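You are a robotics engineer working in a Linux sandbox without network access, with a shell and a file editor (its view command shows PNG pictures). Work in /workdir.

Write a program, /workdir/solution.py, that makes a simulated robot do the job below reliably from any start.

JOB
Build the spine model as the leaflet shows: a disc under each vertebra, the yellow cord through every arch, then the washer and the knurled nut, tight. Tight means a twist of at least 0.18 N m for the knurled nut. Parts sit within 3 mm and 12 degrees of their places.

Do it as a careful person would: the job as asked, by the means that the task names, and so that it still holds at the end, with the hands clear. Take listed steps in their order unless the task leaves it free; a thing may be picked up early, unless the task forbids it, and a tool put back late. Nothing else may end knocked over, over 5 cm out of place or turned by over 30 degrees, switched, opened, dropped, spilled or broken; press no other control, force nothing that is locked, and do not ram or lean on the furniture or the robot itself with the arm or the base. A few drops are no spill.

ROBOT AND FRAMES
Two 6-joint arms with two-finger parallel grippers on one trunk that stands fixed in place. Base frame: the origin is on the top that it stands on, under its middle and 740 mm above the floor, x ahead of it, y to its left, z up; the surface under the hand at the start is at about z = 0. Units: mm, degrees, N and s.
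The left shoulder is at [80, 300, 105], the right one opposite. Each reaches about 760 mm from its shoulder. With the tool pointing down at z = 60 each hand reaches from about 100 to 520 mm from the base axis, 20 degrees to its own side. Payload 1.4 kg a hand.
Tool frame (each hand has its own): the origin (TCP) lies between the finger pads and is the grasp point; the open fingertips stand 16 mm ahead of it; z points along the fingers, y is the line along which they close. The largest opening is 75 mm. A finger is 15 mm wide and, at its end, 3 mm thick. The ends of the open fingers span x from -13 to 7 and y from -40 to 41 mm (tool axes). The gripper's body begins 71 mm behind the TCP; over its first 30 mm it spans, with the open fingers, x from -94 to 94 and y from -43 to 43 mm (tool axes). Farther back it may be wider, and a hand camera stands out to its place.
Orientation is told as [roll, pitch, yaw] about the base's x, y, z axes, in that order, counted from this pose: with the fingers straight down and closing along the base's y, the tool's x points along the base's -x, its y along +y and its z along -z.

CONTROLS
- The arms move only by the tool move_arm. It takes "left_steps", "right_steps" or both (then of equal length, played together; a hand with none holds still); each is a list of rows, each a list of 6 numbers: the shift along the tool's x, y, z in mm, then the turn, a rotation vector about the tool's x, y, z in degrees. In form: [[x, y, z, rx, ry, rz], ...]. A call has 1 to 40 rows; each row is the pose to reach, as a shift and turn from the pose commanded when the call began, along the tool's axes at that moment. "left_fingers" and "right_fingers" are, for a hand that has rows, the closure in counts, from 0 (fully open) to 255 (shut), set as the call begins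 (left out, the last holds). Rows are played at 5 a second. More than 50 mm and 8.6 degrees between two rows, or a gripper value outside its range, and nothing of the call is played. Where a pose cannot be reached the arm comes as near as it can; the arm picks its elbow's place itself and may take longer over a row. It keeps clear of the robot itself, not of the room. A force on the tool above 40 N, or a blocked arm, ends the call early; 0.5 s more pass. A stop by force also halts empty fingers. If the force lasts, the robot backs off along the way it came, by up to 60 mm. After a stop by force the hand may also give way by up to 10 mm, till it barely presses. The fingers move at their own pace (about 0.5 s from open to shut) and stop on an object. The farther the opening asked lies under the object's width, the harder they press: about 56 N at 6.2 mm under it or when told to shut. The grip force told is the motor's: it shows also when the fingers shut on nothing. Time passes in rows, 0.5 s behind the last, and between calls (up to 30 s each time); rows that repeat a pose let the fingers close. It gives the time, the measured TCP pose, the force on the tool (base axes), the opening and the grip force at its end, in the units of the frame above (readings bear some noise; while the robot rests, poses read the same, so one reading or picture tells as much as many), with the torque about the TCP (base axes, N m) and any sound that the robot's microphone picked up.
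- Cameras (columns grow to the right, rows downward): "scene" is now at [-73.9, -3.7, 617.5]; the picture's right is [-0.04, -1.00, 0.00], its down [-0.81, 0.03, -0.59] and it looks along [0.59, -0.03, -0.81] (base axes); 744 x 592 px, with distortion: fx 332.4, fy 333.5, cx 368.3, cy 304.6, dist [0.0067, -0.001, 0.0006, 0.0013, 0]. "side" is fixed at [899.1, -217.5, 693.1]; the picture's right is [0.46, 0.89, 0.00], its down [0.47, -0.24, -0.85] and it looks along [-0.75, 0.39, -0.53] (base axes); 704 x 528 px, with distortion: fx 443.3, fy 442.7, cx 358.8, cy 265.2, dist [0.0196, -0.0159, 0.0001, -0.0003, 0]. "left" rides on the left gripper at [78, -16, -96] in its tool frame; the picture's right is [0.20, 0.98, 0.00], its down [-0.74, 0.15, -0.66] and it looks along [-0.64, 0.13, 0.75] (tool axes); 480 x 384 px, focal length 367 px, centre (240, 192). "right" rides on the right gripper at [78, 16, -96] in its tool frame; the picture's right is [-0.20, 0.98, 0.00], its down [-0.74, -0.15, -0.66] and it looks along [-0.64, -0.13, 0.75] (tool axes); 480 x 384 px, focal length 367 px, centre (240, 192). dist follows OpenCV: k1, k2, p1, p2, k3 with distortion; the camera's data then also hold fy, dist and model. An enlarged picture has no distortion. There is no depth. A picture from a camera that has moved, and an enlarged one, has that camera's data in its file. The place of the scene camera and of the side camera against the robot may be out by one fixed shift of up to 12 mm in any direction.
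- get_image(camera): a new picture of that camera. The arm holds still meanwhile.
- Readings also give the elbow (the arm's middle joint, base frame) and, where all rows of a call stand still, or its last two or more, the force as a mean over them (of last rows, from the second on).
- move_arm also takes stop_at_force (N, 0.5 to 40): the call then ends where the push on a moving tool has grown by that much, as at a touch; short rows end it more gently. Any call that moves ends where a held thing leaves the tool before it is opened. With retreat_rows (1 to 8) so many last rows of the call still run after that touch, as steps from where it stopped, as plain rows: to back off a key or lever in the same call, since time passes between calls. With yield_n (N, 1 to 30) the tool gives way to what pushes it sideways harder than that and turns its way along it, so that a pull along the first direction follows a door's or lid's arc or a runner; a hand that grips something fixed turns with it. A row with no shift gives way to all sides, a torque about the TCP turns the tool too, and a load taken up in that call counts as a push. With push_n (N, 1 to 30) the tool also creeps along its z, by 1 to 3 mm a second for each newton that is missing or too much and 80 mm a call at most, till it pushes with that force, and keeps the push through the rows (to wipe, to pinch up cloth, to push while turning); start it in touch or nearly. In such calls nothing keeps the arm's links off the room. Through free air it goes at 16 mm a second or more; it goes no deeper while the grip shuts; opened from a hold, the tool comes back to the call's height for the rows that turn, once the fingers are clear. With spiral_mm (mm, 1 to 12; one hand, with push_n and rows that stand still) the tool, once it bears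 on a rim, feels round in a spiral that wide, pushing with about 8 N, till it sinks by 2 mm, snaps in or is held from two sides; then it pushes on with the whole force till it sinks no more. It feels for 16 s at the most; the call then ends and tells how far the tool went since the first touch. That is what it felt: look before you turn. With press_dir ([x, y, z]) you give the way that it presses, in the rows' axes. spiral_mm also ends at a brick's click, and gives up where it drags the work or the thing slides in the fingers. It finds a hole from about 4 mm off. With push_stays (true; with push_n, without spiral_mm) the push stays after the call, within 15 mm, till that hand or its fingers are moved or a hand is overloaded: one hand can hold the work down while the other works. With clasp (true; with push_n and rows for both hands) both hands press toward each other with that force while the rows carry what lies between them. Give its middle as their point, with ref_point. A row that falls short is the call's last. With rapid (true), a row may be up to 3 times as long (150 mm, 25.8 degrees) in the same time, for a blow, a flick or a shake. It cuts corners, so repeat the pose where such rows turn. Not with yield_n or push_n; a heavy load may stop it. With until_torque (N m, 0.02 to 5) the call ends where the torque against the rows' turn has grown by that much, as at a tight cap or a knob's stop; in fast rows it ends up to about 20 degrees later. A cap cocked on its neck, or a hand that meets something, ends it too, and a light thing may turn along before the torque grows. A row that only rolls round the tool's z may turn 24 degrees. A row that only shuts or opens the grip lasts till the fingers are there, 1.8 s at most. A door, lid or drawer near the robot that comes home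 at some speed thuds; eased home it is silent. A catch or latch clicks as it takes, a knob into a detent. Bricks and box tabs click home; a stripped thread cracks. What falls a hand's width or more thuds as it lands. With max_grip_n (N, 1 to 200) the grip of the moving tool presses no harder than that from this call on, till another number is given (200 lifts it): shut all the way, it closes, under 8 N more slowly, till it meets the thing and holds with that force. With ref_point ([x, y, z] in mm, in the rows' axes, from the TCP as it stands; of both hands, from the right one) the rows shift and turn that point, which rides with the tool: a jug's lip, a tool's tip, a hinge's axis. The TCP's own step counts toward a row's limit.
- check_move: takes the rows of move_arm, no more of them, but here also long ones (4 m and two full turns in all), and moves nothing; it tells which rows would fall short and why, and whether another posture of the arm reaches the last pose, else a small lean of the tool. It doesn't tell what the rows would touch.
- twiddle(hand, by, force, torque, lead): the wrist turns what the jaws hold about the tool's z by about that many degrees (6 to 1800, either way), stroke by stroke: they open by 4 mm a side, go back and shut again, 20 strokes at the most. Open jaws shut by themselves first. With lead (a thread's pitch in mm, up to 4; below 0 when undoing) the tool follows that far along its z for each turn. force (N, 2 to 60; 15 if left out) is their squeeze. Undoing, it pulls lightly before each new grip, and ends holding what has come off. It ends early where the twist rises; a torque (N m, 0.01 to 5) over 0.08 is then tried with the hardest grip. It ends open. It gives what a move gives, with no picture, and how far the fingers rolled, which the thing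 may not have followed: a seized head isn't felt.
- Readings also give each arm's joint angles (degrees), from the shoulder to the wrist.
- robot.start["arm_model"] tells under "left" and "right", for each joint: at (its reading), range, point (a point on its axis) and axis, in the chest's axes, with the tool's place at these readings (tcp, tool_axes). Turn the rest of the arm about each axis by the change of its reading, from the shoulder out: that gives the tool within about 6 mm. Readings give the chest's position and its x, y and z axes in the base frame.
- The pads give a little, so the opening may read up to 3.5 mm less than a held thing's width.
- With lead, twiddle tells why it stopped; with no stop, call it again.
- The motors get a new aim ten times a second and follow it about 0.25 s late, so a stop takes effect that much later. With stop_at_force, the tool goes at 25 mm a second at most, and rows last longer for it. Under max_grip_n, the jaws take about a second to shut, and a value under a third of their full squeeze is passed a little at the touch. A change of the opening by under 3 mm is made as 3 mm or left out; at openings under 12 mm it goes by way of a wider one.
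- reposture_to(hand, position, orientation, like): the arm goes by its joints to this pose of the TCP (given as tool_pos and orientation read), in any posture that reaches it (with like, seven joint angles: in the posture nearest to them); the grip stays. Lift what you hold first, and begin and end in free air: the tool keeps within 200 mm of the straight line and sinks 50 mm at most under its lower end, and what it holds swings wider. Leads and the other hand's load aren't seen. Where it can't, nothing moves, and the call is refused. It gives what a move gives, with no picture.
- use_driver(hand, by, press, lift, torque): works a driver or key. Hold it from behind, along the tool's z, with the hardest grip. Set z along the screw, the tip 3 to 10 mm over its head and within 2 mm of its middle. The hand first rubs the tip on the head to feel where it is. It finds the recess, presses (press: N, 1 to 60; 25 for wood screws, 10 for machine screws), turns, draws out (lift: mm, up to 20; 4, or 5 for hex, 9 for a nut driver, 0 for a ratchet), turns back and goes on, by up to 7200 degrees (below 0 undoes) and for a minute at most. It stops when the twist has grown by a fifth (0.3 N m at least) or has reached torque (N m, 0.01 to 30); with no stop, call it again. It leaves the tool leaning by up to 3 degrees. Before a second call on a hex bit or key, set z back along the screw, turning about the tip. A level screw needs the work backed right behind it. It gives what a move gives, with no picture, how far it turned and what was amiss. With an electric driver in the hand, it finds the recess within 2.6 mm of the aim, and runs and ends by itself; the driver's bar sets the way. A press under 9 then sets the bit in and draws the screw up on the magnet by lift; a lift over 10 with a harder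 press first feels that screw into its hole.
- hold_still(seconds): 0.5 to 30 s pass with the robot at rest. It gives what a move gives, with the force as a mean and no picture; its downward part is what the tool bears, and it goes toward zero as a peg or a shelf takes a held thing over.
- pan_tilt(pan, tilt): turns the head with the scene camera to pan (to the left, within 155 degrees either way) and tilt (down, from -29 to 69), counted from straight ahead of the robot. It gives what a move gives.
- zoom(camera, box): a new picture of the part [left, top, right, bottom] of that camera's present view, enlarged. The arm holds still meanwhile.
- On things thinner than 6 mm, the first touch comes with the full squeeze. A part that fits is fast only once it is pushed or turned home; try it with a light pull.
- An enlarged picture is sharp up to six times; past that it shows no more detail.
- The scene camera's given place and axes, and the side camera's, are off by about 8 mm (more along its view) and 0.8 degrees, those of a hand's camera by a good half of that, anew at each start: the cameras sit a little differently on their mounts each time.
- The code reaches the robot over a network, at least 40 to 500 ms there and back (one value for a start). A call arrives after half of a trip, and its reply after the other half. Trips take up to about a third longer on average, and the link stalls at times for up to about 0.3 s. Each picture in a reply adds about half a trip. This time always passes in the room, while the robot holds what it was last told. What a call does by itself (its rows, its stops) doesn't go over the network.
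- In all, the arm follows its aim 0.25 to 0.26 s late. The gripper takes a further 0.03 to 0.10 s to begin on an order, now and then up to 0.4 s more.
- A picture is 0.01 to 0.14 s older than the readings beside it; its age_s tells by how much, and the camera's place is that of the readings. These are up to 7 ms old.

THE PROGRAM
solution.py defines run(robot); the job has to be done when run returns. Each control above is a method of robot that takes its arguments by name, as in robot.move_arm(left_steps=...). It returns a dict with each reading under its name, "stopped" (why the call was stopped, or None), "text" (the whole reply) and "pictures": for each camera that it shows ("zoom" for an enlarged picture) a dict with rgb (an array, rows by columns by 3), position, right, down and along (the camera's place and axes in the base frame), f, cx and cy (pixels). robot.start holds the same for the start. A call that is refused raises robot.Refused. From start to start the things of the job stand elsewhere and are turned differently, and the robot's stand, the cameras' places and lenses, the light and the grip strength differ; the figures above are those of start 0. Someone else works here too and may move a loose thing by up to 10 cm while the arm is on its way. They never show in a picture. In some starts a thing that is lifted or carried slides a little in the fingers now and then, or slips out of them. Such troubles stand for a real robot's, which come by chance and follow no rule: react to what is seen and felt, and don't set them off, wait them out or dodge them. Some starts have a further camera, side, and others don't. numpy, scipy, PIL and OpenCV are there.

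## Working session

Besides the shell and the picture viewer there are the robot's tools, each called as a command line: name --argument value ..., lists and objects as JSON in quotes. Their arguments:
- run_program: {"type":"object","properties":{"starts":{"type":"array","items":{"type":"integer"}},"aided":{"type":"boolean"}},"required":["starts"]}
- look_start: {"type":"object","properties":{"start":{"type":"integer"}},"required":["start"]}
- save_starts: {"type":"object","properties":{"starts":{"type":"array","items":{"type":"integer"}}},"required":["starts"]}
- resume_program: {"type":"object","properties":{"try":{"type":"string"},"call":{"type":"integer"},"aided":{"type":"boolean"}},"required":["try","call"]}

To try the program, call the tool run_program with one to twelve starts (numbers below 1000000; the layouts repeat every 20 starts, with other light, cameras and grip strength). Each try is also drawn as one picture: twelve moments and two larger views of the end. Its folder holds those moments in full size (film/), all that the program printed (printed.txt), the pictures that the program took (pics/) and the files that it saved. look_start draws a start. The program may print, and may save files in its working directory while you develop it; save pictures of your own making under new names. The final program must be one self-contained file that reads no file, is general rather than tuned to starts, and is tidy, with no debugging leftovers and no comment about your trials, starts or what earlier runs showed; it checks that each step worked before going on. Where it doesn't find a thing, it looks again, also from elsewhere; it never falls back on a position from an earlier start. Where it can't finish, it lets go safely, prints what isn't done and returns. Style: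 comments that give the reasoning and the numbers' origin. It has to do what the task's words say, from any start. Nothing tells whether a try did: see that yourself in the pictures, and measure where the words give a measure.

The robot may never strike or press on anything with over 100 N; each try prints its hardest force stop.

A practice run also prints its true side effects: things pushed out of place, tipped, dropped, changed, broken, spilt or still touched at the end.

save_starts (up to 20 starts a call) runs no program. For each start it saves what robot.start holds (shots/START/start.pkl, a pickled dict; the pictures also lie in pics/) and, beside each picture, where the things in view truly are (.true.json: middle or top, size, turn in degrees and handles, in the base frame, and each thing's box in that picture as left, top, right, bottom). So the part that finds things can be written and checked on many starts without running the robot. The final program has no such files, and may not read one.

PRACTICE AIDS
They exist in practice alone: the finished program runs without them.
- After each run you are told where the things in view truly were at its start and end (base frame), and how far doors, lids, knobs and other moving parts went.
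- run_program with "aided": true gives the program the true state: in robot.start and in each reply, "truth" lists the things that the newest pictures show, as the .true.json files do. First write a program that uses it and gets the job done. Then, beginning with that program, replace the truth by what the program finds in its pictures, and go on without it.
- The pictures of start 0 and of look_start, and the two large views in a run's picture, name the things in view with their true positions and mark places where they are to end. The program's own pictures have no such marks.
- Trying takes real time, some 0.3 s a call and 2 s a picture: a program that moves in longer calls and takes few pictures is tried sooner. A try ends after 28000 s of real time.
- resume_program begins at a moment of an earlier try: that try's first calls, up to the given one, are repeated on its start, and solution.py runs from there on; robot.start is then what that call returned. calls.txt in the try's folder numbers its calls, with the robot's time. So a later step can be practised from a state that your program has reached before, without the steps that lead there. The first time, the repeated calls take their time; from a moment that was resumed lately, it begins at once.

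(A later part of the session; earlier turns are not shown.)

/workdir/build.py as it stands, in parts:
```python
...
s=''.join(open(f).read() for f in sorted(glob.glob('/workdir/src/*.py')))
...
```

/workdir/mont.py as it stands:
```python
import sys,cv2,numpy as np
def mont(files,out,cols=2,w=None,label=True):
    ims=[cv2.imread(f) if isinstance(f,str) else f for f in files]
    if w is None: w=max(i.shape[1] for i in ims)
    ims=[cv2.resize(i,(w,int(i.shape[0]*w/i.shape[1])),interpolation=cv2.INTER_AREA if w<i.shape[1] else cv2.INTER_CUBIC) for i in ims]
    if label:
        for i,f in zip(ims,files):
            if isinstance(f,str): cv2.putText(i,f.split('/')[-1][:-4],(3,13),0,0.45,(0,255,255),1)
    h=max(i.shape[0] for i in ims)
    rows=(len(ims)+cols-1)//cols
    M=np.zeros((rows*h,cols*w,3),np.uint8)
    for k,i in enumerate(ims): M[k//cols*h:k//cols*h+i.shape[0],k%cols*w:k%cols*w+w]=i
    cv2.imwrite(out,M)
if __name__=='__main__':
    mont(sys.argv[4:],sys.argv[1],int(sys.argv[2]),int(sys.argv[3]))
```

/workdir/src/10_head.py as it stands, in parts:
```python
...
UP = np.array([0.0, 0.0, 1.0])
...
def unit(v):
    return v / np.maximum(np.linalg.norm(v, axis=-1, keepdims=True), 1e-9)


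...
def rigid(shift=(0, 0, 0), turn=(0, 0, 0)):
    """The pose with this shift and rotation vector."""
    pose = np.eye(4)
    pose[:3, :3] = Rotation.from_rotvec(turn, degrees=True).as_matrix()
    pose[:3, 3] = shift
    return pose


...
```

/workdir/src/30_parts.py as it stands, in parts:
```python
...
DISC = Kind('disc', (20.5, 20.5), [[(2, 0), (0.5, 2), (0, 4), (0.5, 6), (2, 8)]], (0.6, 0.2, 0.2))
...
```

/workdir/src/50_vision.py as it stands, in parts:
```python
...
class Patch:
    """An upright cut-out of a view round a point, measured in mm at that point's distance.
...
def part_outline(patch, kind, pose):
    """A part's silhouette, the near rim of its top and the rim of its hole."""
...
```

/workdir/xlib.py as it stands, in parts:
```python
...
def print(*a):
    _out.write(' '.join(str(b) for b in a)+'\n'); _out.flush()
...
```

```bash
cd /workdir && cat src/80_hands.py src/90_job.py
```

```text
# ------------------------------------------------------- picking parts up

# The arms reach the rod's top only with the fingers leaning by 40 degrees or more, and
# past 48 the hand's camera comes too near the mat while they pick.
THREADING_TILTS = (45, 41)
SQUEEZE = 25.0          # firm enough for parts of a few dozen grams
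LEEWAY = 14.0           # the fingers open this much wider than the part
STAND_OFF = 50.0        # from here the hand still passes over a lying vertebra


def grip_pose(tilt, azimuth, above=0.5):
    """The tool in a part's frame: fingertips beside the hole, this far above the underside."""
    pose = hand_pose(0 * UP, tilt, azimuth)
    lowest = apply(pose, FINGERTIP + [FINGER_EDGE, 0, 16])[:, 2].min()
    # An upright finger meets the part with the middle of its end, a leaning one with its corner.
    touching = apply(pose, [FINGER_EDGE - np.interp(tilt, [0, 45], [5.5, 0.7]), 0, 15.4])
    return moved(pose, [-touching[0], -touching[1], above - lowest])


def gripped_width(kind, grip):
    return 2 * np.linalg.norm(kind.half_axes * grip[:2, 1])


def askew(grip):
    """By how many degrees the jaws are turned from a vertebra's widest span."""
    return abs(wrap(2 * bearing(grip[:3, 1]) - 180)) / 2


def grips_for(kind, tilts):
    """Grips that suit a part. A vertebra's body is oval, and its processes leave little room."""
    if kind not in VERTEBRAE:
        return [grip_pose(tilt, azimuth, 2.0 if kind is NUT else 0.3) for tilt in tilts for azimuth in range(0, 360, 10)]
    grips = []
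    for tilt in tilts:
        for azimuth in np.add.outer([0, 180], np.arange(-30, 31, 5)).flat:
            for above in (0.5, 5, 9):
                grip = grip_pose(tilt, azimuth, above)
                balls = np.vstack([hand_balls(1, gripped_width(kind, grip) + more) for more in (4, LEEWAY)])
                if (kind.shape.distance(apply(grip, balls[:, :3])) - balls[:, 3]).min() > 1.9:
                    grips.append(grip)
                    break
    return grips


def drawn_back(pose, distance):
    """The tool on its way to or from a grip, on which the part stays in its camera's view."""
    return moved(pose, distance * unit(0.5 * UP - pose[:3, 2]))


class Handler(Bench):
    """Picks up and puts down loose parts."""

    def rate_grips(self, arm, part, pose, grips):
        """How well each grip can be made on the part in this pose, up to 10; below zero it cannot."""
        rating = np.full(len(grips), -1.0)
        if not grips:
            return rating
        backs = (0, 20, STAND_OFF)
        postures, room = arm.ik(np.array([drawn_back(pose @ grip, back) for grip in grips for back in backs]))
        room = room.reshape(-1, len(backs)).min(axis=1) - 3
        postures = postures[np.repeat(room > 0, len(backs))]
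        if len(postures):
            width = 2 * part.kind.radius + LEEWAY
            gaps = clearance(arm, postures, self.things(arm, [part, self.other(arm)]), width, floor=-99) - 4
            # Only the slim fingertips may brush the mat or the table.
            centres, radii = arm_balls(arm, postures, width)
            ground = MAT_TOP * (inside_mat(self.mat, centres) > -radii) + np.where(radii > 5, 6, -2.5)
            gaps[(centres[..., 2] - radii < ground).any(axis=1)] = -1
            rating[room > 0] = np.minimum(np.minimum(gaps.reshape(-1, len(backs)).min(axis=1), room[room > 0]), 10)
        return rating

    def look_at(self, arm, part, reach):
        """Measure a lying part with this hand's camera, and note where it is."""
        view = self.eyes[arm].look(part.top, part.kind.shape.high[1] + reach + 8)
        sighting = Sighting(view, part, reach, 1.5, self.screens([part]))
        if part.kind in VERTEBRAE:
            orient([sighting], [UP], (6, 3))
        show(part.kind.name, sighting)
        if not sighting.convinces(0.45):
            self.loose.remove(part)
            raise Trouble(f'the {part.kind.name} is not where it was')
        sighting = Sighting(view, sighting.part, 1.5, 4.0, self.screens([part]))
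        sighting.sharpen(5, np.eye(3) if part.slope > 5 else [UP])
        show(part.kind.name, sighting)
        log('look', part.kind.name, sighting.score, sighting.part.place, sighting.part.place - part.place, wrap(sighting.part.yaw - part.yaw), sighting.part.slope)
        part.pose = sighting.part.pose

    def pick(self, arm, part, grip):
        width = gripped_width(part.kind, grip)
        arm.open_to(width + LEEWAY)
        self.go(arm, arm.ik(drawn_back(part.pose @ grip, STAND_OFF))[0])
        self.look_at(arm, part, 12)
        goal = part.pose @ grip
        arm.slide(drawn_back(goal, 24))
        arm.slide(drawn_back(goal, 8))
        # The fingertips may now touch the mat, so the rest is not used for trimming.
        arm.slide(goal, trim=False)
        log('arrived', arm.pose[:3, 3] - goal[:3, 3])
        if arm.pose[2, 3] - goal[2, 3] > 0.7:
            arm.slide(moved(goal, (goal[2, 3] - arm.pose[2, 3]) * UP), trim=False)
        arm.fingers(255, 7, max_grip_n=SQUEEZE)
        log('gripped', arm.width, width, arm.reading('grasp_force'), arm.pose[:3, 3] - goal[:3, 3])
        # The pads and a disc's rubber give by up to 4 mm.
        if not -6 < arm.width - width < 3:
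            arm.open_to(width + LEEWAY)
            arm.slide(drawn_back(goal, STAND_OFF))
            raise Trouble(f'the fingers did not close on the {part.kind.name}')
        held = np.linalg.inv(arm.pose) @ part.pose
        held[1, 3] = 0                  # the jaws centre it
        self.loose.remove(part)
        arm.load = part, held
        arm.slide(drawn_back(arm.pose, STAND_OFF))

    def let_go(self, arm):
        """Open the fingers and draw them back; gives the part."""
        part, held = arm.load
        part.pose, arm.load = arm.pose @ held, None
        arm.open_to(gripped_width(part.kind, np.linalg.inv(held)) + LEEWAY - 3)
        arm.slide(drawn_back(arm.pose, STAND_OFF))
        return part

    def put_down(self, arm, pose):
        goal = pose @ np.linalg.inv(arm.load[1])
        self.go(arm, arm.ik(drawn_back(goal, STAND_OFF))[0])
        arm.slide(moved(goal, 32 * UP))
        arm.slide(moved(goal, 7 * UP))
        arm.slide(moved(goal, -2 * UP), 30, trim=False)
        self.loose.append(self.let_go(arm))
        self.loose[-1].pose = rigid([*self.loose[-1].place[:2], pose[2, 3]], self.loose[-1].yaw * UP)

    def free_poses(self, arm, part, yaws):
        """Poses on the mat where the part can lie clear of all else, the nearest first.

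        The yaws are counted from the direction in which the arm reaches out to the place.
        """
        spots = apply(self.mat, [(x, y, 0) for x in range(-120, 121, 30) for y in range(-240, 241, 30)])
        spots = sorted([np.r_[part.place[:2], MAT_TOP], *spots], key=lambda spot: np.linalg.norm(spot - part.place))
        balls, things = part.kind.shape.balls, self.things(arm, [part, self.other(arm)])
        for spot in spots:
            for yaw in yaws:
                pose = rigid(spot, (bearing(spot - arm.points[0]) + yaw) * UP)
                centres = apply(pose, balls[:, :3])
                if inside_mat(self.mat, spot) > 28 and all(
                        (shape.distance(apply(np.linalg.inv(at), centres)) - balls[:, 3]).min() > 10 for shape, at in things):
                    yield pose


# ----------------------------------------------------------------- the job

HOVER = 30.0            # a carried part arrives this far above the rod


class Builder(Handler):
    """Stacks the parts on the rod."""

    @property
    def seat(self):
        """The height above the mat at which the next part comes to rest."""
        return SEAT + sum(part.kind.height for part in self.stack)

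    def on_rod(self, height):
        return self.stand @ rigid(height * UP)

    def lowest(self, arm, kind, grip):
        """How far down the rod this grip can take a part, and the joints' least room on the way."""
        heights = np.r_[ROD_TOP + HOVER, np.arange(ROD_TOP, self.seat, -6), self.seat]
        postures, room = arm.ik(np.array([self.on_rod(height) @ grip for height in heights]))
        things = self.things(arm, [self.other(arm), *self.stack])
        gaps = clearance(arm, postures, things, gripped_width(kind, grip))
        count = np.argmax(np.r_[(room < 4) | (gaps < 3), True])
        return (heights[count - 1], room[:count].min()) if count else (np.inf, -1)

    def threading_grips(self, arm, kind):
        """The grips with which this arm can thread a part, in the stand's frame, the best first."""
        grips = [grip for grip in grips_for(kind, THREADING_TILTS) if kind is NUT or kind is WASHER or askew(grip) < 45]
        room = arm.ik(np.array([self.on_rod(ROD_TOP) @ grip for grip in grips]))[1]
        rated = []
        for grip in np.array(grips)[room > 8]:
            height, room = self.lowest(arm, kind, grip)
            # The rod meets the palm 110 mm above the fingertips; the first parts slide the rest.
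            if height <= max(self.seat, ROD_TOP - 80):
                rated.append((min(room, 20) - height / 2 - 0.4 * askew(grip) * (kind in VERTEBRAE), grip))
        return [grip for _, grip in sorted(rated, key=lambda pair: -pair[0])]

    def fetch(self, kind):
        """Pick up a part of this kind ready for threading, or else lay it where that can be done."""
        parts = [part for part in self.loose if part.kind is kind]
        if not parts:
            raise Trouble(f'no {kind.name} is to be seen')
        wanted = {arm: self.threading_grips(arm, kind) for arm in self.arms}
        if kind not in VERTEBRAE:
            # A round part may be taken from any side.
            wanted = {arm: grips_for(kind, THREADING_TILTS) if grips else [] for arm, grips in wanted.items()}
        options = [(rating - 0.15 * k * (kind in VERTEBRAE) + 5 * grips[k][2, 2] - np.linalg.norm(part.place - arm.points[0]) / 100
                    - 0.01 * abs(wrap(bearing((part.pose @ grips[k])[:3, 2]) - bearing(part.place - arm.points[0]))),
                    arm, part, grips[k])
                   for arm, grips in wanted.items() for part in parts if np.linalg.norm(part.place - arm.points[0]) < 560
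                   for k, rating in enumerate(self.rate_grips(arm, part, part.pose, grips)) if rating > 1]
        if options:
            rating, arm, part, grip = max(options, key=lambda option: option[0])
            log('fetch', kind.name, arm.name, rating, part.place, 'az', bearing(grip[:3, 2]), 'above', grip[2, 3])
            self.pick(arm, part, grip)
        else:
            self.stage(parts, wanted)

    def stage(self, parts, wanted):
        """Move one of the parts to a place and turn in which one of the wanted grips is free."""
        grips = grips_for(parts[0].kind, (0, 15, 30, 45))
        options = [(self.rate_grips(arm, part, part.pose, grips), arm, part) for arm in self.arms for part in parts]
        for here, arm, part in sorted(options, key=lambda option: -option[0].max()):
            usable = [grip for grip, rating in zip(grips, here) if rating > max(0, here.max() - 6)]
            for taker in (arm, self.other(arm)) if usable else ():
                best = wanted[taker][:4] if part.kind in VERTEBRAE else wanted[taker][::2]
                swings = (0, 25, -25, 50, -50) if part.kind in VERTEBRAE else (0, 60, -60, 120, -120, 180)
                for pose in self.free_poses(taker, part, [swing - bearing(grip[:3, 2]) for swing in swings for grip in best[:1]]):
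                    if self.rate_grips(taker, part, pose, best).max() < 8:
                        continue
                    there = self.rate_grips(arm, part, pose, usable)
                    if there.max() > 3:
                        merit = np.minimum(there, self.rate_grips(arm, part, part.pose, usable)) - 99 * (there <= 3)
                        grip = usable[np.argmax(merit - [0.2 * askew(g) * (part.kind in VERTEBRAE) for g in usable])]
                        log('stage', part.kind.name, arm.name, part.place, part.yaw, '->', pose[:3, 3], bearing(pose[:3, 0]), 'grip', grip[:3, 2], askew(grip))
                        self.pick(arm, part, grip)
                        return self.put_down(arm, pose)
        raise Trouble(f'no hand can get at the {parts[0].kind.name}')

    def watch(self, arm, grip):
        """Bring the other hand's camera to where it sees the rod's top across this hand."""
        other = self.other(arm)
        azimuth = bearing((self.stand @ grip)[:3, 2])
        wishes = [(distance, 45 + dip, azimuth + arm.side * apart, dip) for apart in (90, 100, 80, 112, 68, 125)
                  for distance in (275, 255, 235) for dip in (0, 8, 15)]
        postures = self.vantages(other, self.on_rod(ROD_TOP)[:3, 3], wishes, 14)
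        if not len(postures):
            raise Trouble('the free hand finds no view of the rod')
        self.go(other, postures[0])

    def sight_held(self, camera, part, reach, across):
        """A held part and the rod's nearest point as one picture shows them, and its level cross axis."""
        view = camera.look(part.place - 8 * UP, part.kind.shape.high[0] * 0.7 + 26)
        screens, axes = self.screens([ROD, CORD, *self.stack]), np.eye(3)[:2 + (part.kind in VERTEBRAE)]
        patch, outline = rod_patch(view, self.stand[:3, 3], max(ROD_TOP - 40, self.seat + 3), ROD_TOP - 3, 4, 5.0, screens)
        score, shift = patch.locate(outline, (4, 0))
        show('rod', patch, outline, shift, score)
        if score < 0.25:
            raise Trouble('the rod is not where it was')
        rough = Sighting(view, part, reach, 2.0, screens)
        if rough.score < 0.55 and across > 0.5:
            orient([rough], axes, (8, 4, 2))
        show('rough', rough)
        if rough.score < 0.25:
            raise Trouble(f'the {part.kind.name} does not sit right in the fingers')
        fine = Sighting(view, rough.part, (min(across, 1), 1), 4.0, screens).sharpen(across, axes, 3, across)
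        show('fine', fine)
        log('seen', camera.name, rough.score, fine.part.place - part.place, turn_of(fine.part.pose @ np.linalg.inv(part.pose)), 'rod', score, shift[0])
        return fine.part, patch.point(shift), unit(np.cross(patch.point(shift) - patch.eye, UP))

    def sight_hole(self, arm):
        """Note how the part sits in the fingers, and give how far its hole stands beside the rod.

        Each camera sees part and rod in one picture, so errors of its own place cancel.
        """
        part = Part(arm.load[0].kind, arm.pose @ arm.load[1])
        # The part can slide along the jaws, but hardly up or down by more than a third of its height.
        sag = part.kind.height / 3 + 1
        seen, rod, side_on = self.sight_held(self.eyes[self.other(arm)], part, (16, sag + 3), 1.0)
        ahead = side_on @ (seen.place - rod)
        along = np.cross(arm.pose[:3, 1], UP)
        slide = (ahead - side_on @ (part.place - self.stand[:3, 3])) / (side_on @ along)
        part.pose = moved(seen.pose, part.place + slide * along - seen.place)
        # The fingertips hide a flat part's sides from their own camera, but they hold it midway.
        across = 0.3 if part.kind.height < 10 else 1.0
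        part.pose = moved(part.pose, (arm.pose[:3, 3] - part.place) @ arm.pose[:3, 1] * arm.pose[:3, 1])
        own, rod, head_on = self.sight_held(self.eyes[arm], part, (2.5 * across, sag), across)
        halfway = turn_of(seen.pose @ np.linalg.inv(own.pose)) / 2
        arm.load = arm.load[0], np.linalg.inv(arm.pose) @ turned(own.pose, halfway, own.place)
        return np.linalg.solve([side_on, head_on, UP], [ahead, head_on @ (own.place - rod), 0])

    def line_up(self, arm):
        """Bring the held part just over the rod; gives the tool's pose that sets it on the tip."""
        kind, held = arm.load[0].kind, arm.load[1]
        if kind not in VERTEBRAE:
            # A round part's own x axis is free, so it is renamed to suit the best grip.
            swing = bearing(np.linalg.inv(held)[:3, 2]) - bearing(self.threading_grips(arm, kind)[0][:3, 2])
            arm.load = arm.load[0], held @ rigid(turn=swing * UP)
        grip = np.linalg.inv(arm.load[1])
        self.go(arm, arm.ik(self.on_rod(ROD_TOP + HOVER) @ grip)[0])
        self.watch(arm, grip)
        arm.slide(self.on_rod(ROD_TOP + 16) @ grip)
        for count, gap in enumerate((9, 5, 4, 3.5, 3, 3, 3)):
            beside = self.sight_hole(arm)
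            now = arm.pose @ arm.load[1]
            turn = turn_of(self.stand @ np.linalg.inv(now)) * [1, 1, kind in VERTEBRAE]
            # The holes leave 0.75 mm and 3 degrees of play, and the rod's end is chamfered.
            goal = turned(arm.pose, turn * (np.linalg.norm(turn) > (2 if count else 1)), now[:3, 3])
            goal = moved(goal, (MAT_TOP + ROD_TOP - now[2, 3]) * UP - beside)
            log('beside', beside, turn, now[2, 3] - MAT_TOP - ROD_TOP)
            if count and np.linalg.norm(beside) < 0.4 + 0.1 * count and np.linalg.norm(turn) < 3:
                return goal
            arm.slide(moved(goal, gap * UP))
        raise Trouble(f'the {kind.name} does not come over the rod')

    def thread(self, arm):
        """Lower the held part down the rod and let go of it."""
        kind = arm.load[0].kind
        on_tip = self.line_up(arm)
        checkpoint(self)
        end = self.lowest(arm, kind, np.linalg.inv(arm.load[1]))[0]
        # The rod enters first, then the cord; each is checked before the part goes further.
        for height in sorted({max(end, h) for h in (ROD_TOP - 14, CORD_TOP - 25, end)}, reverse=True):
            goal = moved(on_tip, (height - ROD_TOP - 2 * (height == self.seat)) * UP)
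            self.make_way(arm, arm.line(goal), 3)
            arm.slide(goal, 25 if height > CORD_TOP - 30 else 60, trim=False)
            log('lower', height, arm.pose[:3, 3] - goal[:3, 3], arm.reading('force'))
            if arm.pose[2, 3] - goal[2, 3] > 8:
                arm.slide(moved(on_tip, HOVER * UP), trim=False)
                raise Trouble(f'the {kind.name} catches on its way down')
        part = self.let_go(arm)
        part.pose = self.on_rod(self.seat)
        self.stack.append(part)
        self.inspect(arm, part)

    def inspect(self, arm, part):
        azimuth = bearing(arm.pose[:3, 2])
        wishes = [(distance, tilt, azimuth - arm.side * swing, 5) for swing in (15, 30, 0, 45)
                  for distance in (210, 240) for tilt in (42, 32, 22)]
        self.go(arm, self.vantages(arm, part.top, wishes, 12, [self.other(arm)])[0])
        view = self.eyes[arm].look(part.top, 55)
        sighting = Sighting(view, part, 6, 3.0, self.screens(self.stack + [PEDESTAL])).sharpen(1, np.eye(3))
        show('seated', sighting)
        log('seated', part.kind.name, sighting.score, sighting.part.place - part.place, turn_of(sighting.part.pose @ np.linalg.inv(part.pose)))

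    def build(self):
        while len(self.stack) < len(ORDER) - 1:
            checkpoint(self)
            holder = next((arm for arm in self.arms if arm.load), None)
            try:
                if holder:
                    self.thread(holder)
                else:
                    self.fetch(ORDER[len(self.stack)])
            except Trouble as trouble:
                log('TROUBLE', trouble)
                self.troubles = getattr(self, 'troubles', 0) + 1
                if self.troubles > 3:
                    raise
                for arm in self.arms:
                    if arm.load and arm.width < 15:
                        arm.load = None
                self.review()
        checkpoint(self)


def run(robot):
    builder = Builder(robot)
    plan, view = builder.get_ready()
    builder.calibrate(builder.survey(plan), view)
    builder.build()
```

```bash
cd /workdir && cat build.py harness.py dev.py xl.py show.py o
```

```text
"""python3 build.py [dev|final] [experiment.py] [run:call]: join src/*.py into solution.py; lines with log( are dev only"""
import sys,glob,re,pickle,base64
s=''.join(open(f).read() for f in sorted(glob.glob('/workdir/src/*.py')))
if sys.argv[1]=='final':
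    s=''.join(l for l in s.splitlines(True) if not re.match(r'\s*(log|show|checkpoint)\(',l))
    s=s.rstrip()+'\n'
else:
    res=None
    s+='\ndef resume(job): job.build()\n'
    for f in sys.argv[2:]:
        if ':' in f:
            run,call=f.split(':'); h=open(f'/workdir/runs/{run}/states.pkl','rb')
            while not res:
                n,blob=pickle.load(h)
                if n==int(call): res=(n,base64.b64encode(blob).decode())
        else: s+='\n'+open(f).read()
    s+=f'\n_RESUME = {res!r}\n'+open('/workdir/show.py').read()+open('/workdir/harness.py').read()
compile(s,'solution.py','exec'); open('/workdir/solution.py','w').write(s); print(len(s.splitlines()),'lines')

# ---- dev harness
import pickle as _pickle, time as _time, traceback as _tb
np.set_printoptions(precision=2, suppress=True, linewidth=220)
_out = open('out.txt', 'w')
_state = {'n': _RESUME[0] if _RESUME else 0, 'clock': 0}
def log(*a):
    _out.write('[%d %.0fs] ' % (_state['n'], _state['clock']) + ' '.join('%.2f' % b if isinstance(b, (float, np.floating)) else str(b) for b in a) + '\n'); _out.flush()
class _Proxy:
    def __init__(s, robot):
        s.robot = robot; s.start = robot.start; s.Refused = robot.Refused
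        s.file = open('replay.pkl', 'wb'); s.keep('start', {'first': _state['n']}, robot.start)
    def keep(s, name, kw, r):
        r = dict(r)
        r['pictures'] = {k: {**p, 'rgb': cv2.imencode('.jpg', p['rgb'], [cv2.IMWRITE_JPEG_QUALITY, 97, cv2.IMWRITE_JPEG_SAMPLING_FACTOR, cv2.IMWRITE_JPEG_SAMPLING_FACTOR_444])[1]} for k, p in (r.get('pictures') or {}).items()}
        _pickle.dump((name, kw, r), s.file); s.file.flush()
    def __getattr__(s, name):
        def f(**kw):
            try: r = getattr(s.robot, name)(**kw)
            except s.robot.Refused as e:
                s.keep(name, kw, {'refused': str(e)}); raise
            _state['n'] += 1; _state['clock'] = r.get('clock', _state['clock']); s.keep(name, kw, r); return r
        return f
def checkpoint(job):
    with open('states.pkl', 'ab') as f: _pickle.dump((_state['n'], _freeze(job)), f)
    log('checkpoint')
_run = run
def run(robot):
    t = _time.process_time()
    try:
        if _RESUME:
            import base64
            resume(_thaw(base64.b64decode(_RESUME[1]), _Proxy(robot)))
        else: _run(_Proxy(robot))
    except Exception: log(_tb.format_exc()); print('CRASH')
    log('cpu', _time.process_time() - t)
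"""offline helpers: import the modules in src as one namespace"""
import glob,pickle,json,numpy as np
np.set_printoptions(precision=2,suppress=True,linewidth=200)
for _f in sorted(glob.glob('/workdir/src/*.py')): exec(compile(open(_f).read(),_f,'exec'),globals())
class Fake:
    class Refused(Exception): pass
    def __init__(s,n): s.start=pickle.load(open(f'/workdir/shots/{n}/start.pkl','rb'))
def truth(n):
    T={}
    for f in sorted(glob.glob(f'/workdir/shots/{n}/pics/*.true.json')):
        for t in json.load(open(f))['things']:
            if 'centre' in t: T[(t['name'],tuple(t['centre']))]=t
    return list(T.values())
import pickle as _pickle, os
from mont import mont
_state={'n':0,'clock':0,'shown':'/tmp/shown.pkl'}
exec(open('/workdir/show.py').read())
quiet={'trim','found','cal'}
def log(*a): a[0] in quiet or print('[%d]'%_state['n'],*['%.2f'%b if isinstance(b,(float,np.floating)) else b for b in a])
def stream(f):
    out=[]
    with open(f,'rb') as h:
        while True:
            try: out.append(pickle.load(h))
            except Exception: return out
def decode(r):
    r=dict(r); r['pictures']={k:{**p,'rgb':cv2.imdecode(p['rgb'],1)} for k,p in r['pictures'].items()}; return r
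class End(BaseException): pass
class Replay:
    class Refused(Exception): pass
    def __init__(s,run):
        s.calls=stream(f'/workdir/runs/{run}/replay.pkl'); s.start=decode(s.calls[0][2]); s.i=0; _state['n']=0
    def __getattr__(s,name):
        def f(**kw):
            s.i+=1
            if s.i>=len(s.calls) or s.calls[s.i][0]!=name: raise End(s.i,name)
            if 'refused' in s.calls[s.i][2]: raise s.Refused(s.calls[s.i][2]['refused'])
            _state['n']+=1; return decode(s.calls[s.i][2])
        return f
def fresh():
    if os.path.exists('/tmp/shown.pkl'): os.remove('/tmp/shown.pkl')
def sheet(f='/tmp/shown.pkl',sel=lambda n,t:True,cols=6,w=300,most=30):
    L=[cv2.imdecode(i,1) for n,t,i in stream(f) if sel(n,t)]; print(len(L),'shown'); mont(L[:most],'/tmp/a.png',cols,w)
def true_parts(n):
    out=[]
    for t in truth(n%20):
        k=next((k for k in ORDER if k.name in t['name']),None)
        if k is None: continue
        c=np.array(t['centre'],float)
        if k in VERTEBRAE: c-=26.5*level(t['yaw']+90)
        out.append((k,c,wrap(t['yaw']+90),t['tilt']))
    return out
def miss(n,part):
    m=(part.place+part.top)/2
    k,c,yaw,tilt=min((t for t in true_parts(n) if t[0] is part.kind),key=lambda t:np.linalg.norm(t[1]-m))
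    return m-c,(wrap(part.yaw-yaw) if k in VERTEBRAE else 0),tilt

def load_state(run,call,robot=None):
    blob=dict(stream(f'/workdir/runs/{run}/states.pkl'))[call]
    return _thaw(blob,robot)
def checkpoint(job): pass
def at_call(run,call,src=None):
    """job as it was at a checkpoint, wired to the recorded replies that follow"""
    r=Replay(run); first=r.calls[0][1].get('first',0); r.i=call-first; _state['n']=call
    return load_state(src or run,call,r)
def pics(run,calls,cols=3,w=480):
    C=stream(f'/workdir/runs/{run}/replay.pkl'); first=C[0][1].get('first',0); ims=[]
    for n in calls:
        if not 0<n-first<len(C) or 'refused' in C[n-first][2]: continue
        for p in decode(C[n-first][2])['pictures'].values():
            im=np.ascontiguousarray(p['rgb'][:,:,::-1] if p['down'][2]<0 else p['rgb'][::-1,::-1,::-1]); cv2.putText(im,str(n),(3,15),0,.55,(255,0,255),2); ims.append(im)
    print(len(ims),'pictures'); mont(ims,'/tmp/a.png',cols,w)
def tr(b,word=''):
    r=b.link.call('get_image',camera='scene'); T=r.get('truth',[]); T=T.get('things',[]) if isinstance(T,dict) else T
    log('truth',*[(t['name'][-12:],t['centre'],t.get('yaw'),t.get('tilt')) for t in T if word in t['name'] and 'centre' in t and t['centre'][2]>62 and 'leafl' not in t['name']])
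def heard(b): log('reply',[l for l in b.link.reply['text'].split('\n') if not l.startswith(('left_','right_','chest','head','clock'))])
def run(robot): pass

_shown=[]
def show(tag, patch, outline=None, shift=(0, 0), score=0):
    if isinstance(patch, Sighting): patch, outline, shift, score = patch.patch, patch.outline, patch.shift, patch.score
    k = 300 / patch.rgb.shape[0]
    im = patch.rgb[:, :, ::-1].copy(); im[patch.shown == 0, 2] //= 2
    im = cv2.resize(im, (300, 300), interpolation=cv2.INTER_CUBIC if k > 1 else cv2.INTER_AREA)
    if outline is not None:
        for p in (((outline[::(2 if len(outline) > 120 else 1), :2] + shift) * patch.scale + patch.half + .5) * k).astype(int):
            if 0 <= p.min() and p.max() < 300: im[p[1], p[0]] = (0, 255, 255) if im[p[1], p[0]].mean() < 150 else (0, 0, 255)
    cv2.putText(im, '%d %s %.2f (%.1f %.1f)' % (_state['n'], tag, score, *shift), (2, 12), 0, .42, (255, 0, 255), 1)
    with open(_state.get('shown', 'shown.pkl'), 'ab') as f: _pickle.dump((_state['n'], tag, cv2.imencode('.jpg', im, [cv2.IMWRITE_JPEG_QUALITY, 92])[1]), f)

import io as _io, zlib as _zlib
def _freeze(job):
    class P(_pickle.Pickler):
        def persistent_id(s, o):
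            if isinstance(o, type) and globals().get(o.__name__) is o: return ('g', o.__name__)
            if isinstance(o, Kind): return ('k', o.name)
            if o is job.link.robot: return ('r', '')
            if isinstance(o, np.ndarray) and o.size > 20000: return ('n', '')
    f = _io.BytesIO(); P(f).dump(job); return _zlib.compress(f.getvalue())
def _thaw(blob, robot):
    class U(_pickle.Unpickler):
        def persistent_load(s, p):
            return globals()[p[1]] if p[0] == 'g' else next(k for k in ORDER if k.name == p[1]) if p[0] == 'k' else robot if p[0] == 'r' else None
    return U(_io.BytesIO(_zlib.decompress(blob))).load()
#!/bin/bash
# o [run]: tidy log of the newest (or given) run
r=${1:-$(ls runs | tail -1)}; grep -v -e '] trim' -e '] found' -e '] cal [0-9] ' runs/$r/out.txt | grep -v -e '^    ' | cut -c1-230
```

View /workdir/start0/pics/000_scene.png

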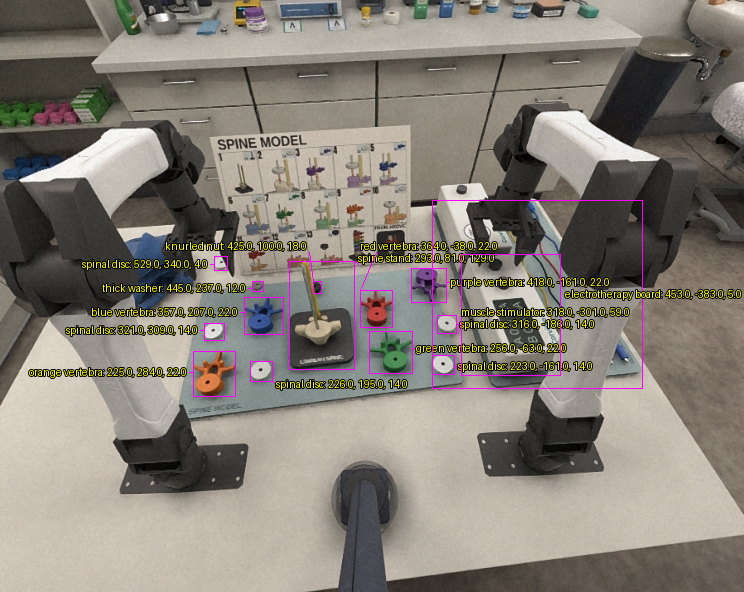

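```bash
cd /workdir && ./o 016_start3 | tail -60; ls runs; df -h . | tail -1
```

```text
[191 0s] checkpoint
[191 0s] fetch disc left 2.35 [426.77 171.47   9.07] az 0.00 above 16.56
[194 332s] TROUBLE the disc is not where it was
[202 342s] checkpoint
[202 342s] fetch disc left 2.99 [387.74 234.3   10.  ] az -20.00 above 16.56
[205 350s] look disc 0.70 [386.67 233.23  10.  ] [-1.07 -1.07  0.  ] 1.32 0.00
[208 355s] arrived [ 0.38 -1.21 -0.38]
[209 358s] gripped 37.10 41.00 23.60 [ 0.3  -1.78 -0.68]
[210 360s] checkpoint
[215 371s] seen left 0.52 [ 0.28 -2.07 -1.49] [2.17 4.44 0.08] rod 0.48 -1.00
[215 371s] seen right 0.75 [ 5.97 -7.99 -2.96] [2.58 3.94 0.09] rod 0.50 1.73
[215 371s] beside [ 5.92 -5.95  0.  ] [-2.59 -4.14  0.  ] 12.64
[218 374s] seen left 0.43 [-5.97  0.5   0.52] [ 0.87 -0.06  0.02] rod 0.68 -0.70
[218 374s] seen right 0.64 [ 6.21 -5.22 -1.19] [ 0.26 -0.14  0.  ] rod 0.60 1.67
[218 374s] beside [-1.64 -0.77  0.  ] [-0.79 -0.18 -0.  ] 8.08
[221 376s] seen left 0.38 [ 4.6  -0.   -0.91] [ 0.07 -0.16 -0.14] rod 0.78 -1.38
[221 376s] seen right 0.53 [11.25 -6.97 -2.09] [-0.46  0.37 -0.14] rod 0.68 1.64
[221 376s] beside [-0.44  0.15  0.  ] [-0.24 -0.14  0.  ] 4.06
[221 376s] checkpoint
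[222 379s] lower 224.00 [ 0.33 -0.87 14.42] [-1.0, -0.2, 4.2]
[223 381s] TROUBLE the disc catches on its way down
[231 392s] checkpoint
[236 406s] seen left 0.51 [-3.12  1.67  0.7 ] [ 1.39 -2.96 -0.05] rod 0.47 -1.26
[236 406s] seen right 0.76 [ 6.85 -6.73 -1.15] [-0.28 -0.15 -0.  ] rod 0.53 1.88
[236 406s] beside [ 7.15 -2.67  0.  ] [-0.65  1.25 -0.  ] 14.02
[239 408s] seen left 0.45 [ 2.59 -1.29 -0.2 ] [-0.48  1.64 -0.1 ] rod 0.69 -1.09
[239 408s] seen right 0.57 [10.28 -8.17 -1.95] [-0.97  1.55 -0.12] rod 0.63 1.82
[239 408s] beside [2.89 0.36 0.  ] [ 0.31 -1.19 -0.  ] 8.62
[242 410s] seen left 0.46 [ 1.59 -0.44 -0.28] [-0.32  0.34  0.  ] rod 0.74 -0.59
[242 410s] seen right 0.65 [ 8.02 -6.7  -1.67] [-0.1  -0.22 -0.  ] rod 0.68 1.77
[242 410s] beside [-0.24 -0.42  0.  ] [ 0.5  -1.66  0.  ] 4.67
[242 410s] checkpoint
[243 413s] lower 224.00 [-0.14 -0.61 -0.16] [-0.1, -0.8, 1.0]
[244 416s] lower 191.00 [-0.29 -0.33  1.18] [0.1, -0.8, 0.9]
[245 418s] lower 124.00 [ 0.54 -1.83  4.52] [-0.2, 0.1, 3.9]
[249 423s] seated disc 0.76 [-1.58  1.57  2.62] [-0.56 -0.15 -1.43]
[249 423s] checkpoint
[249 423s] fetch green vertebra right 3.63 [ 233.12 -145.02   10.41] az 15.00 above 16.76
[252 428s] look green vertebra 0.69 [ 234.37 -143.91   10.54] [1.26 1.11 0.13] 1.18 0.00
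[254 431s] TROUBLE the right arm stopped: right hand out of reach, approached as far as the arm can
[262 440s] checkpoint
[262 440s] fetch green vertebra right 3.63 [ 234.37 -143.91   10.54] az 15.00 above 16.76
[265 448s] look green vertebra 0.75 [ 234.12 -144.12    9.2 ] [-0.25 -0.22 -1.34] 0.10 0.00
[267 451s] TROUBLE the right arm stopped: right hand out of reach, approached as far as the arm can
[267 451s] Traceback (most recent call last):
  File "solution.py", line 1717, in run
  File "solution.py", line 1655, in resume
  File "solution.py", line 1636, in build
  File "solution.py", line 1505, in fetch
  File "solution.py", line 1397, in pick
  File "solution.py", line 306, in slide
  File "solution.py", line 296, in follow
  File "solution.py", line 264, in play
<run_path>.Trouble: the right arm stopped: right hand out of reach, approached as far as the arm can

[267 451s] cpu 7.75
002_start0
003_start3
004_start3
005_start3
006_start3
007_start3
007_start6
008_start3
009_start3
010_start0
010_start10
010_start12
010_start13
010_start14
010_start2
010_start4
010_start7
011_start3
012_start3
013_start3
014_start3
015_start3
016_start3
/dev/vda        252G  1.8G   80G   3% /
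```

```bash
cd /workdir && cat > /tmp/t7.py <<'E'
import sys; sys.path.insert(0,'/workdir')
import dev
from dev import *
# check sign of the hole normals
class P: 
    eye=np.array([0,0,300.]); 
    def __init__(s):
        along=unit(np.array([200,0,0.])-s.eye); right=unit(np.cross(along,UP)); s.axes=np.array([right,np.cross(along,right),along]); s.depth=np.linalg.norm(np.array([200,0,0.])-s.eye)
    flat=Patch.flat; circles=Patch.circles
p=P()
o=part_outline(p,DISC,rigid((200,0,0)))
h=o[-48:]
c=h[:,:2].mean(0)
print(((h[:,:2]-c)*h[:,2:4]).sum(1)[:6])
E
python3 /tmp/t7.py; python3 build.py dev 016_start3:249
```

```text
[-3.14 -3.15 -3.18 -3.22 -3.28 -3.35]
1733 lines
```

resume_program --try "016_start3" --call 249

```text
start 3: the program ran to its end; ended at 757 s after 184 calls; force stops 0; side effects: sp washer is still touched; picture: runs/017_start3/film.png
truly, at the start (base frame, mm): spine stand middle [294.0, 6.0, 129.0], turned -82.0 degrees; spinal disc middle [267.0, 107.0, 14.0], turned 101.0 degrees; purple vertebra middle [431.0, -187.0, 22.0], turned -72.0 degrees; spinal disc middle [311.0, 236.0, 14.0], turned -82.0 degrees; blue vertebra middle [351.0, 136.0, 22.0], turned -92.0 degrees; spinal disc middle [434.0, 169.0, 14.0], turned 12.0 degrees; green vertebra middle [263.0, -139.0, 22.0], turned -77.0 degrees; spinal disc middle [235.0, -239.0, 14.0], turned -82.0 degrees; orange vertebra middle [215.0, 206.0, 22.0], turned -90.0 degrees; spinal disc middle [324.0, -224.0, 14.0], turned -82.0 degrees; red vertebra middle [370.0, -109.0, 22.0], turned -88.0 degrees; thick washer middle [415.0, 99.0, 12.0], turned -82.0 degrees; knurled nut middle [435.0, -40.0, 18.0], turned -82.0 degrees; muscle stimulator middle [330.0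, -374.0, 59.0], turned 6.0 degrees; blue shorts middle [455.0, 449.0, 33.0], its own corners (two of the hem, then the upper outer ends) [[507.0, 446.0, 1.0], [487.0, 564.0, 1.0], [378.0, 565.0, 5.0], [369.0, 414.0, 3.0]], the middle of its top edge [429.0, 525.0, 1.0], 19% lying open; green lead middle [468.0, -447.0, 13.0]
truly, at the end (base frame, mm): spine stand middle [293.0, 7.0, 129.0], turned -83.0 degrees; spinal disc middle [282.0, 6.0, 107.0], turned 121.0 degrees; purple vertebra middle [307.0, 9.0, 91.0], turned -83.0 degrees; spinal disc middle [282.0, 6.0, 76.0], turned -75.0 degrees; blue vertebra middle [307.0, 11.0, 122.0], turned -79.0 degrees; spinal disc middle [282.0, 5.0, 138.0], turned -11.0 degrees; green vertebra middle [308.0, 8.0, 153.0], turned -83.0 degrees; spinal disc middle [282.0, 6.0, 199.0], turned -4.0 degrees; orange vertebra middle [307.0, 8.0, 184.0], turned -83.0 degrees; spinal disc middle [282.0, 6.0, 168.0], turned -4.0 degrees; red vertebra middle [307.0, 9.0, 215.0], turned -83.0 degrees; thick washer middle [280.0, 7.0, 265.0], turned -170.0 degrees; knurled nut middle [435.0, -40.0, 18.0], turned -82.0 degrees; spine model board middle [312.0, 9.0, 5.0], turned -82.0 degrees; spine model leaflet middle [587.0, 21.0, 133.0], turned -84.0 degrees; muscle stimulator middle [330.0, -374.0, 59.0], turned 6.0 degrees
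CRASH
```

```bash
cd /workdir && ./o | grep -v checkpoint | cut -c1-170
```

```text
[249 0s] fetch green vertebra left 1.10 [ 233.12 -145.02   10.41] az -25.00 above 21.26
[253 434s] look green vertebra 0.75 [ 232.28 -148.35   13.61] [-0.84 -3.33  3.2 ] 2.11 0.00
[256 439s] arrived [ 1.26  1.17 -0.32]
[257 442s] gripped 44.50 45.15 24.80 [ 1.14  1.88 -3.16]
[262 455s] seen right 0.59 [-0.92 -5.56 -1.48] [-2.55  1.85 -0.03] rod 0.84 -0.36
[263 455s] seen left 0.57 [-0.83  0.12 -0.1 ] [ 2.92 -1.   -1.29] rod 0.54 -2.13
[263 455s] beside [ 2.04 -1.73  0.  ] [ 1.54 -1.41  0.4 ] 16.51
[265 458s] seen right 0.58 [-0.08 -2.09 -0.96] [ 1.41 -0.17  0.15] rod 0.87 -0.35
[266 458s] seen left 0.72 [-1.97  0.56  0.22] [ 0.28 -0.14  0.12] rod 0.70 -1.45
[266 458s] beside [1.12 0.53 0.  ] [-1.6   0.06 -0.27] 8.98
[268 460s] seen right 0.63 [ 0.54 -2.65 -1.29] [0.12 0.26 0.  ] rod 0.86 -0.34
[269 460s] seen left 0.71 [-1.9   0.67 -0.13] [ 0.09 -0.31 -0.46] rod 0.72 -1.47
[269 460s] beside [0.04 0.34 0.  ] [-1.93 -0.09 -0.  ] 5.57
[270 464s] lower 224.00 [-0.82  0.19 -0.77] [0.4, -2.8, 2.0]
[271 466s] lower 191.00 [-0.01 -0.39 -0.35] [0.0, -2.7, 1.4]
[272 469s] lower 132.00 [ 0.88 -1.15  3.96] [-1.3, -1.6, 3.0]
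[276 474s] seated green vertebra 0.67 [-2.26  1.78  2.4 ] [ 0.01  0.65 -0.31]
[276 474s] fetch disc right 3.12 [ 320.89 -222.51   10.11] az -40.00 above 16.56
[279 481s] look disc 0.71 [ 319.82 -220.45   10.24] [-1.07  2.06  0.14] -0.10 0.00
[282 485s] arrived [ 0.63 -0.06  1.34]
[284 489s] gripped 39.90 41.00 22.00 [ 1.02 -0.33 -0.23]
[290 507s] seen left 0.56 [ 0.5   4.91 -2.13] [-1.85 -0.96  0.  ] rod 0.76 -2.63
[291 507s] seen right 0.45 [-0.2  -0.14 -0.65] [0.82 0.71 0.  ] rod 0.64 1.65
[291 507s] beside [0.3  3.95 0.  ] [ 1.8   0.43 -0.  ] 14.63
[293 509s] seen left 0.62 [-0.17  4.35 -1.17] [-0.35 -0.14  0.  ] rod 0.89 -2.62
[294 509s] seen right 0.41 [-0.2   0.   -0.36] [ 1.02  0.22 -0.  ] rod 0.74 0.82
[294 509s] beside [ 0.6  -1.05  0.  ] [0.2  0.01 0.  ] 8.27
[296 511s] seen left 0.61 [-0.17  4.42 -1.18] [-0.6  -0.23  0.  ] rod 0.87 -2.60
[297 511s] seen right 0.46 [-0.5   0.6  -0.12] [1.33 0.54 0.  ] rod 0.78 0.23
[297 511s] beside [-0.65 -0.31  0.  ] [-0.3   0.04  0.  ] 4.77
[299 513s] seen left 0.66 [-0.16  3.81 -0.37] [-0.48 -0.25 -0.  ] rod 0.85 -2.61
[300 513s] seen right 0.46 [ 0.01 -0.08  0.36] [0.99 0.5  0.  ] rod 0.80 0.60
[300 513s] beside [0.11 0.22 0.  ] [-0.25 -0.01  0.  ] 2.93
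[301 516s] lower 224.00 [0.03 0.08 0.27] [0.1, 2.6, 0.7]
[302 518s] lower 191.00 [0.05 0.22 0.93] [0.1, 1.9, 1.1]
[303 520s] lower 155.00 [0.56 1.2  3.96] [-0.1, 1.8, 1.5]
[307 526s] seated disc 0.70 [-0.61 -0.61  2.17] [0.39 0.29 0.25]
[307 526s] stage orange vertebra left [180.8  205.87  10.34] -1.50 -> [186.94 177.07  10.  ] -74.06 grip [ 0.  0. -1.] 5.00
[310 531s] look orange vertebra 0.69 [179.57 204.47  13.3 ] [-1.23 -1.4   2.96] 1.75 0.00
[313 536s] arrived [-0.44 -0.07  1.21]
[315 540s] gripped 44.10 45.14 22.10 [ 0.04 -0.13 -0.53]
[322 554s] fetch orange vertebra left 4.12 [186.8  177.61  10.  ] az -20.00 above 16.76
[325 558s] look orange vertebra 0.75 [185.15 177.55  12.2 ] [-1.65 -0.07  2.2 ] 0.72 0.00
[328 564s] arrived [-0.01  1.69  1.2 ]
[330 568s] gripped 43.00 44.28 21.00 [-2.45  0.76  0.63]
[336 587s] seen right 0.63 [ 2.92 -2.7  -0.7 ] [-0.27  1.5   0.89] rod 0.85 -0.40
[337 587s] seen left 0.79 [-1.25  0.31 -0.06] [-0.21 -0.29 -0.22] rod 0.79 -1.75
[337 587s] beside [ 4.22 -6.8   0.  ] [ 0.   -1.52 -0.9 ] 12.01
[339 590s] seen right 0.60 [ 0.3  -0.22 -0.12] [0.63 0.83 0.28] rod 0.84 -0.56
[340 590s] seen left 0.77 [-1.51  0.7   0.92] [-0.68 -0.94 -0.94] rod 0.79 -1.38
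[340 590s] beside [0.15 1.17 0.  ] [-0.24  0.03  0.23] 10.79
[342 592s] seen right 0.57 [ 0.77 -1.91 -1.48] [-0.2  -0.28  0.1 ] rod 0.86 -0.38
[343 592s] seen left 0.79 [-1.01  0.44 -0.54] [-0.29 -0.21 -0.18] rod 0.75 -1.50
[343 592s] beside [ 0.4  -0.46  0.  ] [-0.01  0.34  0.02] 4.28
[345 594s] seen right 0.59 [ 0.04 -1.76 -0.88] [0.17 0.17 0.41] rod 0.84 -0.41
[346 594s] seen left 0.79 [-1.09  0.47  0.04] [-0.31 -0.18 -0.6 ] rod 0.76 -1.41
[346 594s] beside [ 0.48 -0.41  0.  ] [-0.03  0.27 -0.08] 4.32
[347 598s] lower 224.00 [-0.05  0.4   0.09] [0.7, -2.7, 2.0]
[348 601s] lower 191.00 [-0.12 -0.35  1.33] [-0.4, -2.0, 0.4]
[349 602s] lower 163.00 [-0.22 -1.25  4.09] [0.6, -1.3, 3.2]
[353 608s] seated orange vertebra 0.66 [-2.39  1.88  1.92] [-0.01  0.62  0.29]
[353 608s] fetch disc right 1.83 [ 232.87 -241.1    10.02] az -40.00 above 16.56
[356 615s] look disc 0.75 [ 230.14 -237.33   11.99] [-2.74  3.77  1.97] 0.53 0.00
[359 620s] arrived [ 0.35 -0.86 -0.68]
[360 623s] gripped 39.90 41.00 25.90 [ 1.66 -1.6  -0.72]
[366 642s] seen left 0.59 [-0.33  4.13 -2.55] [-1.92 -0.55  0.  ] rod 0.87 -0.88
[367 642s] seen right 0.40 [-0.16 -0.31 -1.18] [ 1.06  0.48 -0.  ] rod 0.63 1.06
[367 642s] beside [1.57 3.37 0.  ] [ 1.84 -0.16 -0.  ] 9.09
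[369 644s] seen left 0.60 [-1.26  2.94 -1.29] [-0.68 -0.28  0.  ] rod 0.87 -0.85
[370 644s] seen right 0.44 [-0.16  0.02 -0.06] [1.03 0.34 0.  ] rod 0.67 0.87
[370 644s] beside [ 0.13 -0.19  0.  ] [ 0.28 -0.16  0.  ] 9.69
[371 647s] lower 224.00 [ 0.34  0.34 -0.86] [0.1, 1.8, 2.3]
[372 649s] lower 191.00 [ 0.03 -0.11 -0.34] [1.0, 2.6, 1.2]
[373 650s] lower 186.00 [0.73 1.08 3.82] [-0.1, 1.3, 3.2]
[377 656s] seated disc 0.72 [-0.   -0.48  1.64] [0.5  0.15 1.07]
[377 656s] fetch red vertebra right 2.91 [ 338.87 -108.56    9.89] az 20.00 above 16.76
[380 660s] look red vertebra 0.74 [ 341.19 -107.12    9.12] [ 2.32  1.44 -0.77] 0.94 0.00
[383 665s] arrived [-1.55 -1.07  0.32]
[384 667s] gripped 41.30 42.66 25.40 [ 0.4  -0.01  1.04]
[389 677s] seen left 0.57 [-0.24  1.62 -1.51] [-0.81  0.55  1.23] rod 0.70 -1.10
[390 677s] seen right 0.79 [-0.09  0.04  0.16] [ 0.24  0.22 -0.64] rod 0.63 0.54
[390 677s] beside [ 0.01 -0.32  0.  ] [ 1.17 -0.62 -0.93] 15.68
[392 679s] seen left 0.56 [-1.03  3.15 -1.61] [-0.48 -0.02  1.  ] rod 0.73 -1.11
[393 679s] seen right 0.79 [ 0.7   0.04 -0.21] [ 0.39  0.38 -1.14] rod 0.78 0.75
[393 679s] beside [-0.36 -0.32  0.  ] [ 0.44 -0.07 -0.64] 7.94
[394 683s] lower 224.00 [0.37 0.13 0.93] [0.3, 2.6, 1.4]
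[395 686s] lower 194.00 [0.78 0.2  3.64] [0.0, 1.9, 2.1]
[399 691s] seated red vertebra 0.65 [ 0.81 -0.2   0.95] [ 0.35  0.9  -0.46]
[399 691s] fetch washer left 2.41 [408.2  101.06   9.64] az -30.00 above 16.56
[402 696s] look washer 0.82 [409.95  98.1    8.29] [ 1.75 -2.96 -1.35] 0.33 0.00
[405 701s] arrived [0.23 0.1  0.61]
[406 704s] gripped 23.10 26.00 23.40 [2.65 1.97 1.51]
[412 721s] seen right 0.68 [ 3.3  -7.53 -0.25] [-8.31 16.59  0.  ] rod 0.75 0.63
[413 721s] seen left 0.30 [-0.87  0.14 -2.17] [ 2.74 -5.3  -0.  ] rod 0.88 0.18
[413 721s] beside [ 0.18 -7.2   0.  ] [  6.69 -14.26   0.  ] 13.85
[415 724s] seen right 0.47 [ 0.67 -2.33 -2.19] [-9.47  0.81 -0.05] rod 0.76 0.65
[416 724s] seen left 0.28 [ 0.41 -0.03  1.12] [-0.91  5.01  0.  ] rod 0.74 -0.08
[416 724s] beside [ 0.65 -1.68  0.  ] [10.41 -3.53  0.  ] 10.47
[418 727s] seen right 0.40 [-2.14 -0.1  -5.91] [-11.9    4.8    0.67] rod 0.75 0.79
[419 727s] TROUBLE the washer does not sit right in the fingers
[432 756s] seen right 0.41 [ 0.85 -3.02 -6.55] [-2.33 13.09  1.13] rod 0.49 0.50
[433 756s] TROUBLE the washer does not sit right in the fingers
[433 756s] Traceback (most recent call last):
  File "solution.py", line 1730, in run
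  File "solution.py", line 1668, in resume
  File "solution.py", line 1647, in build
  File "solution.py", line 1614, in thread
  File "solution.py", line 1599, in line_up
  File "solution.py", line 1582, in sight_hole
  File "solution.py", line 1560, in sight_held
<run_path>.Trouble: the washer does not sit right in the fingers

[433 756s] cpu 16.73
```

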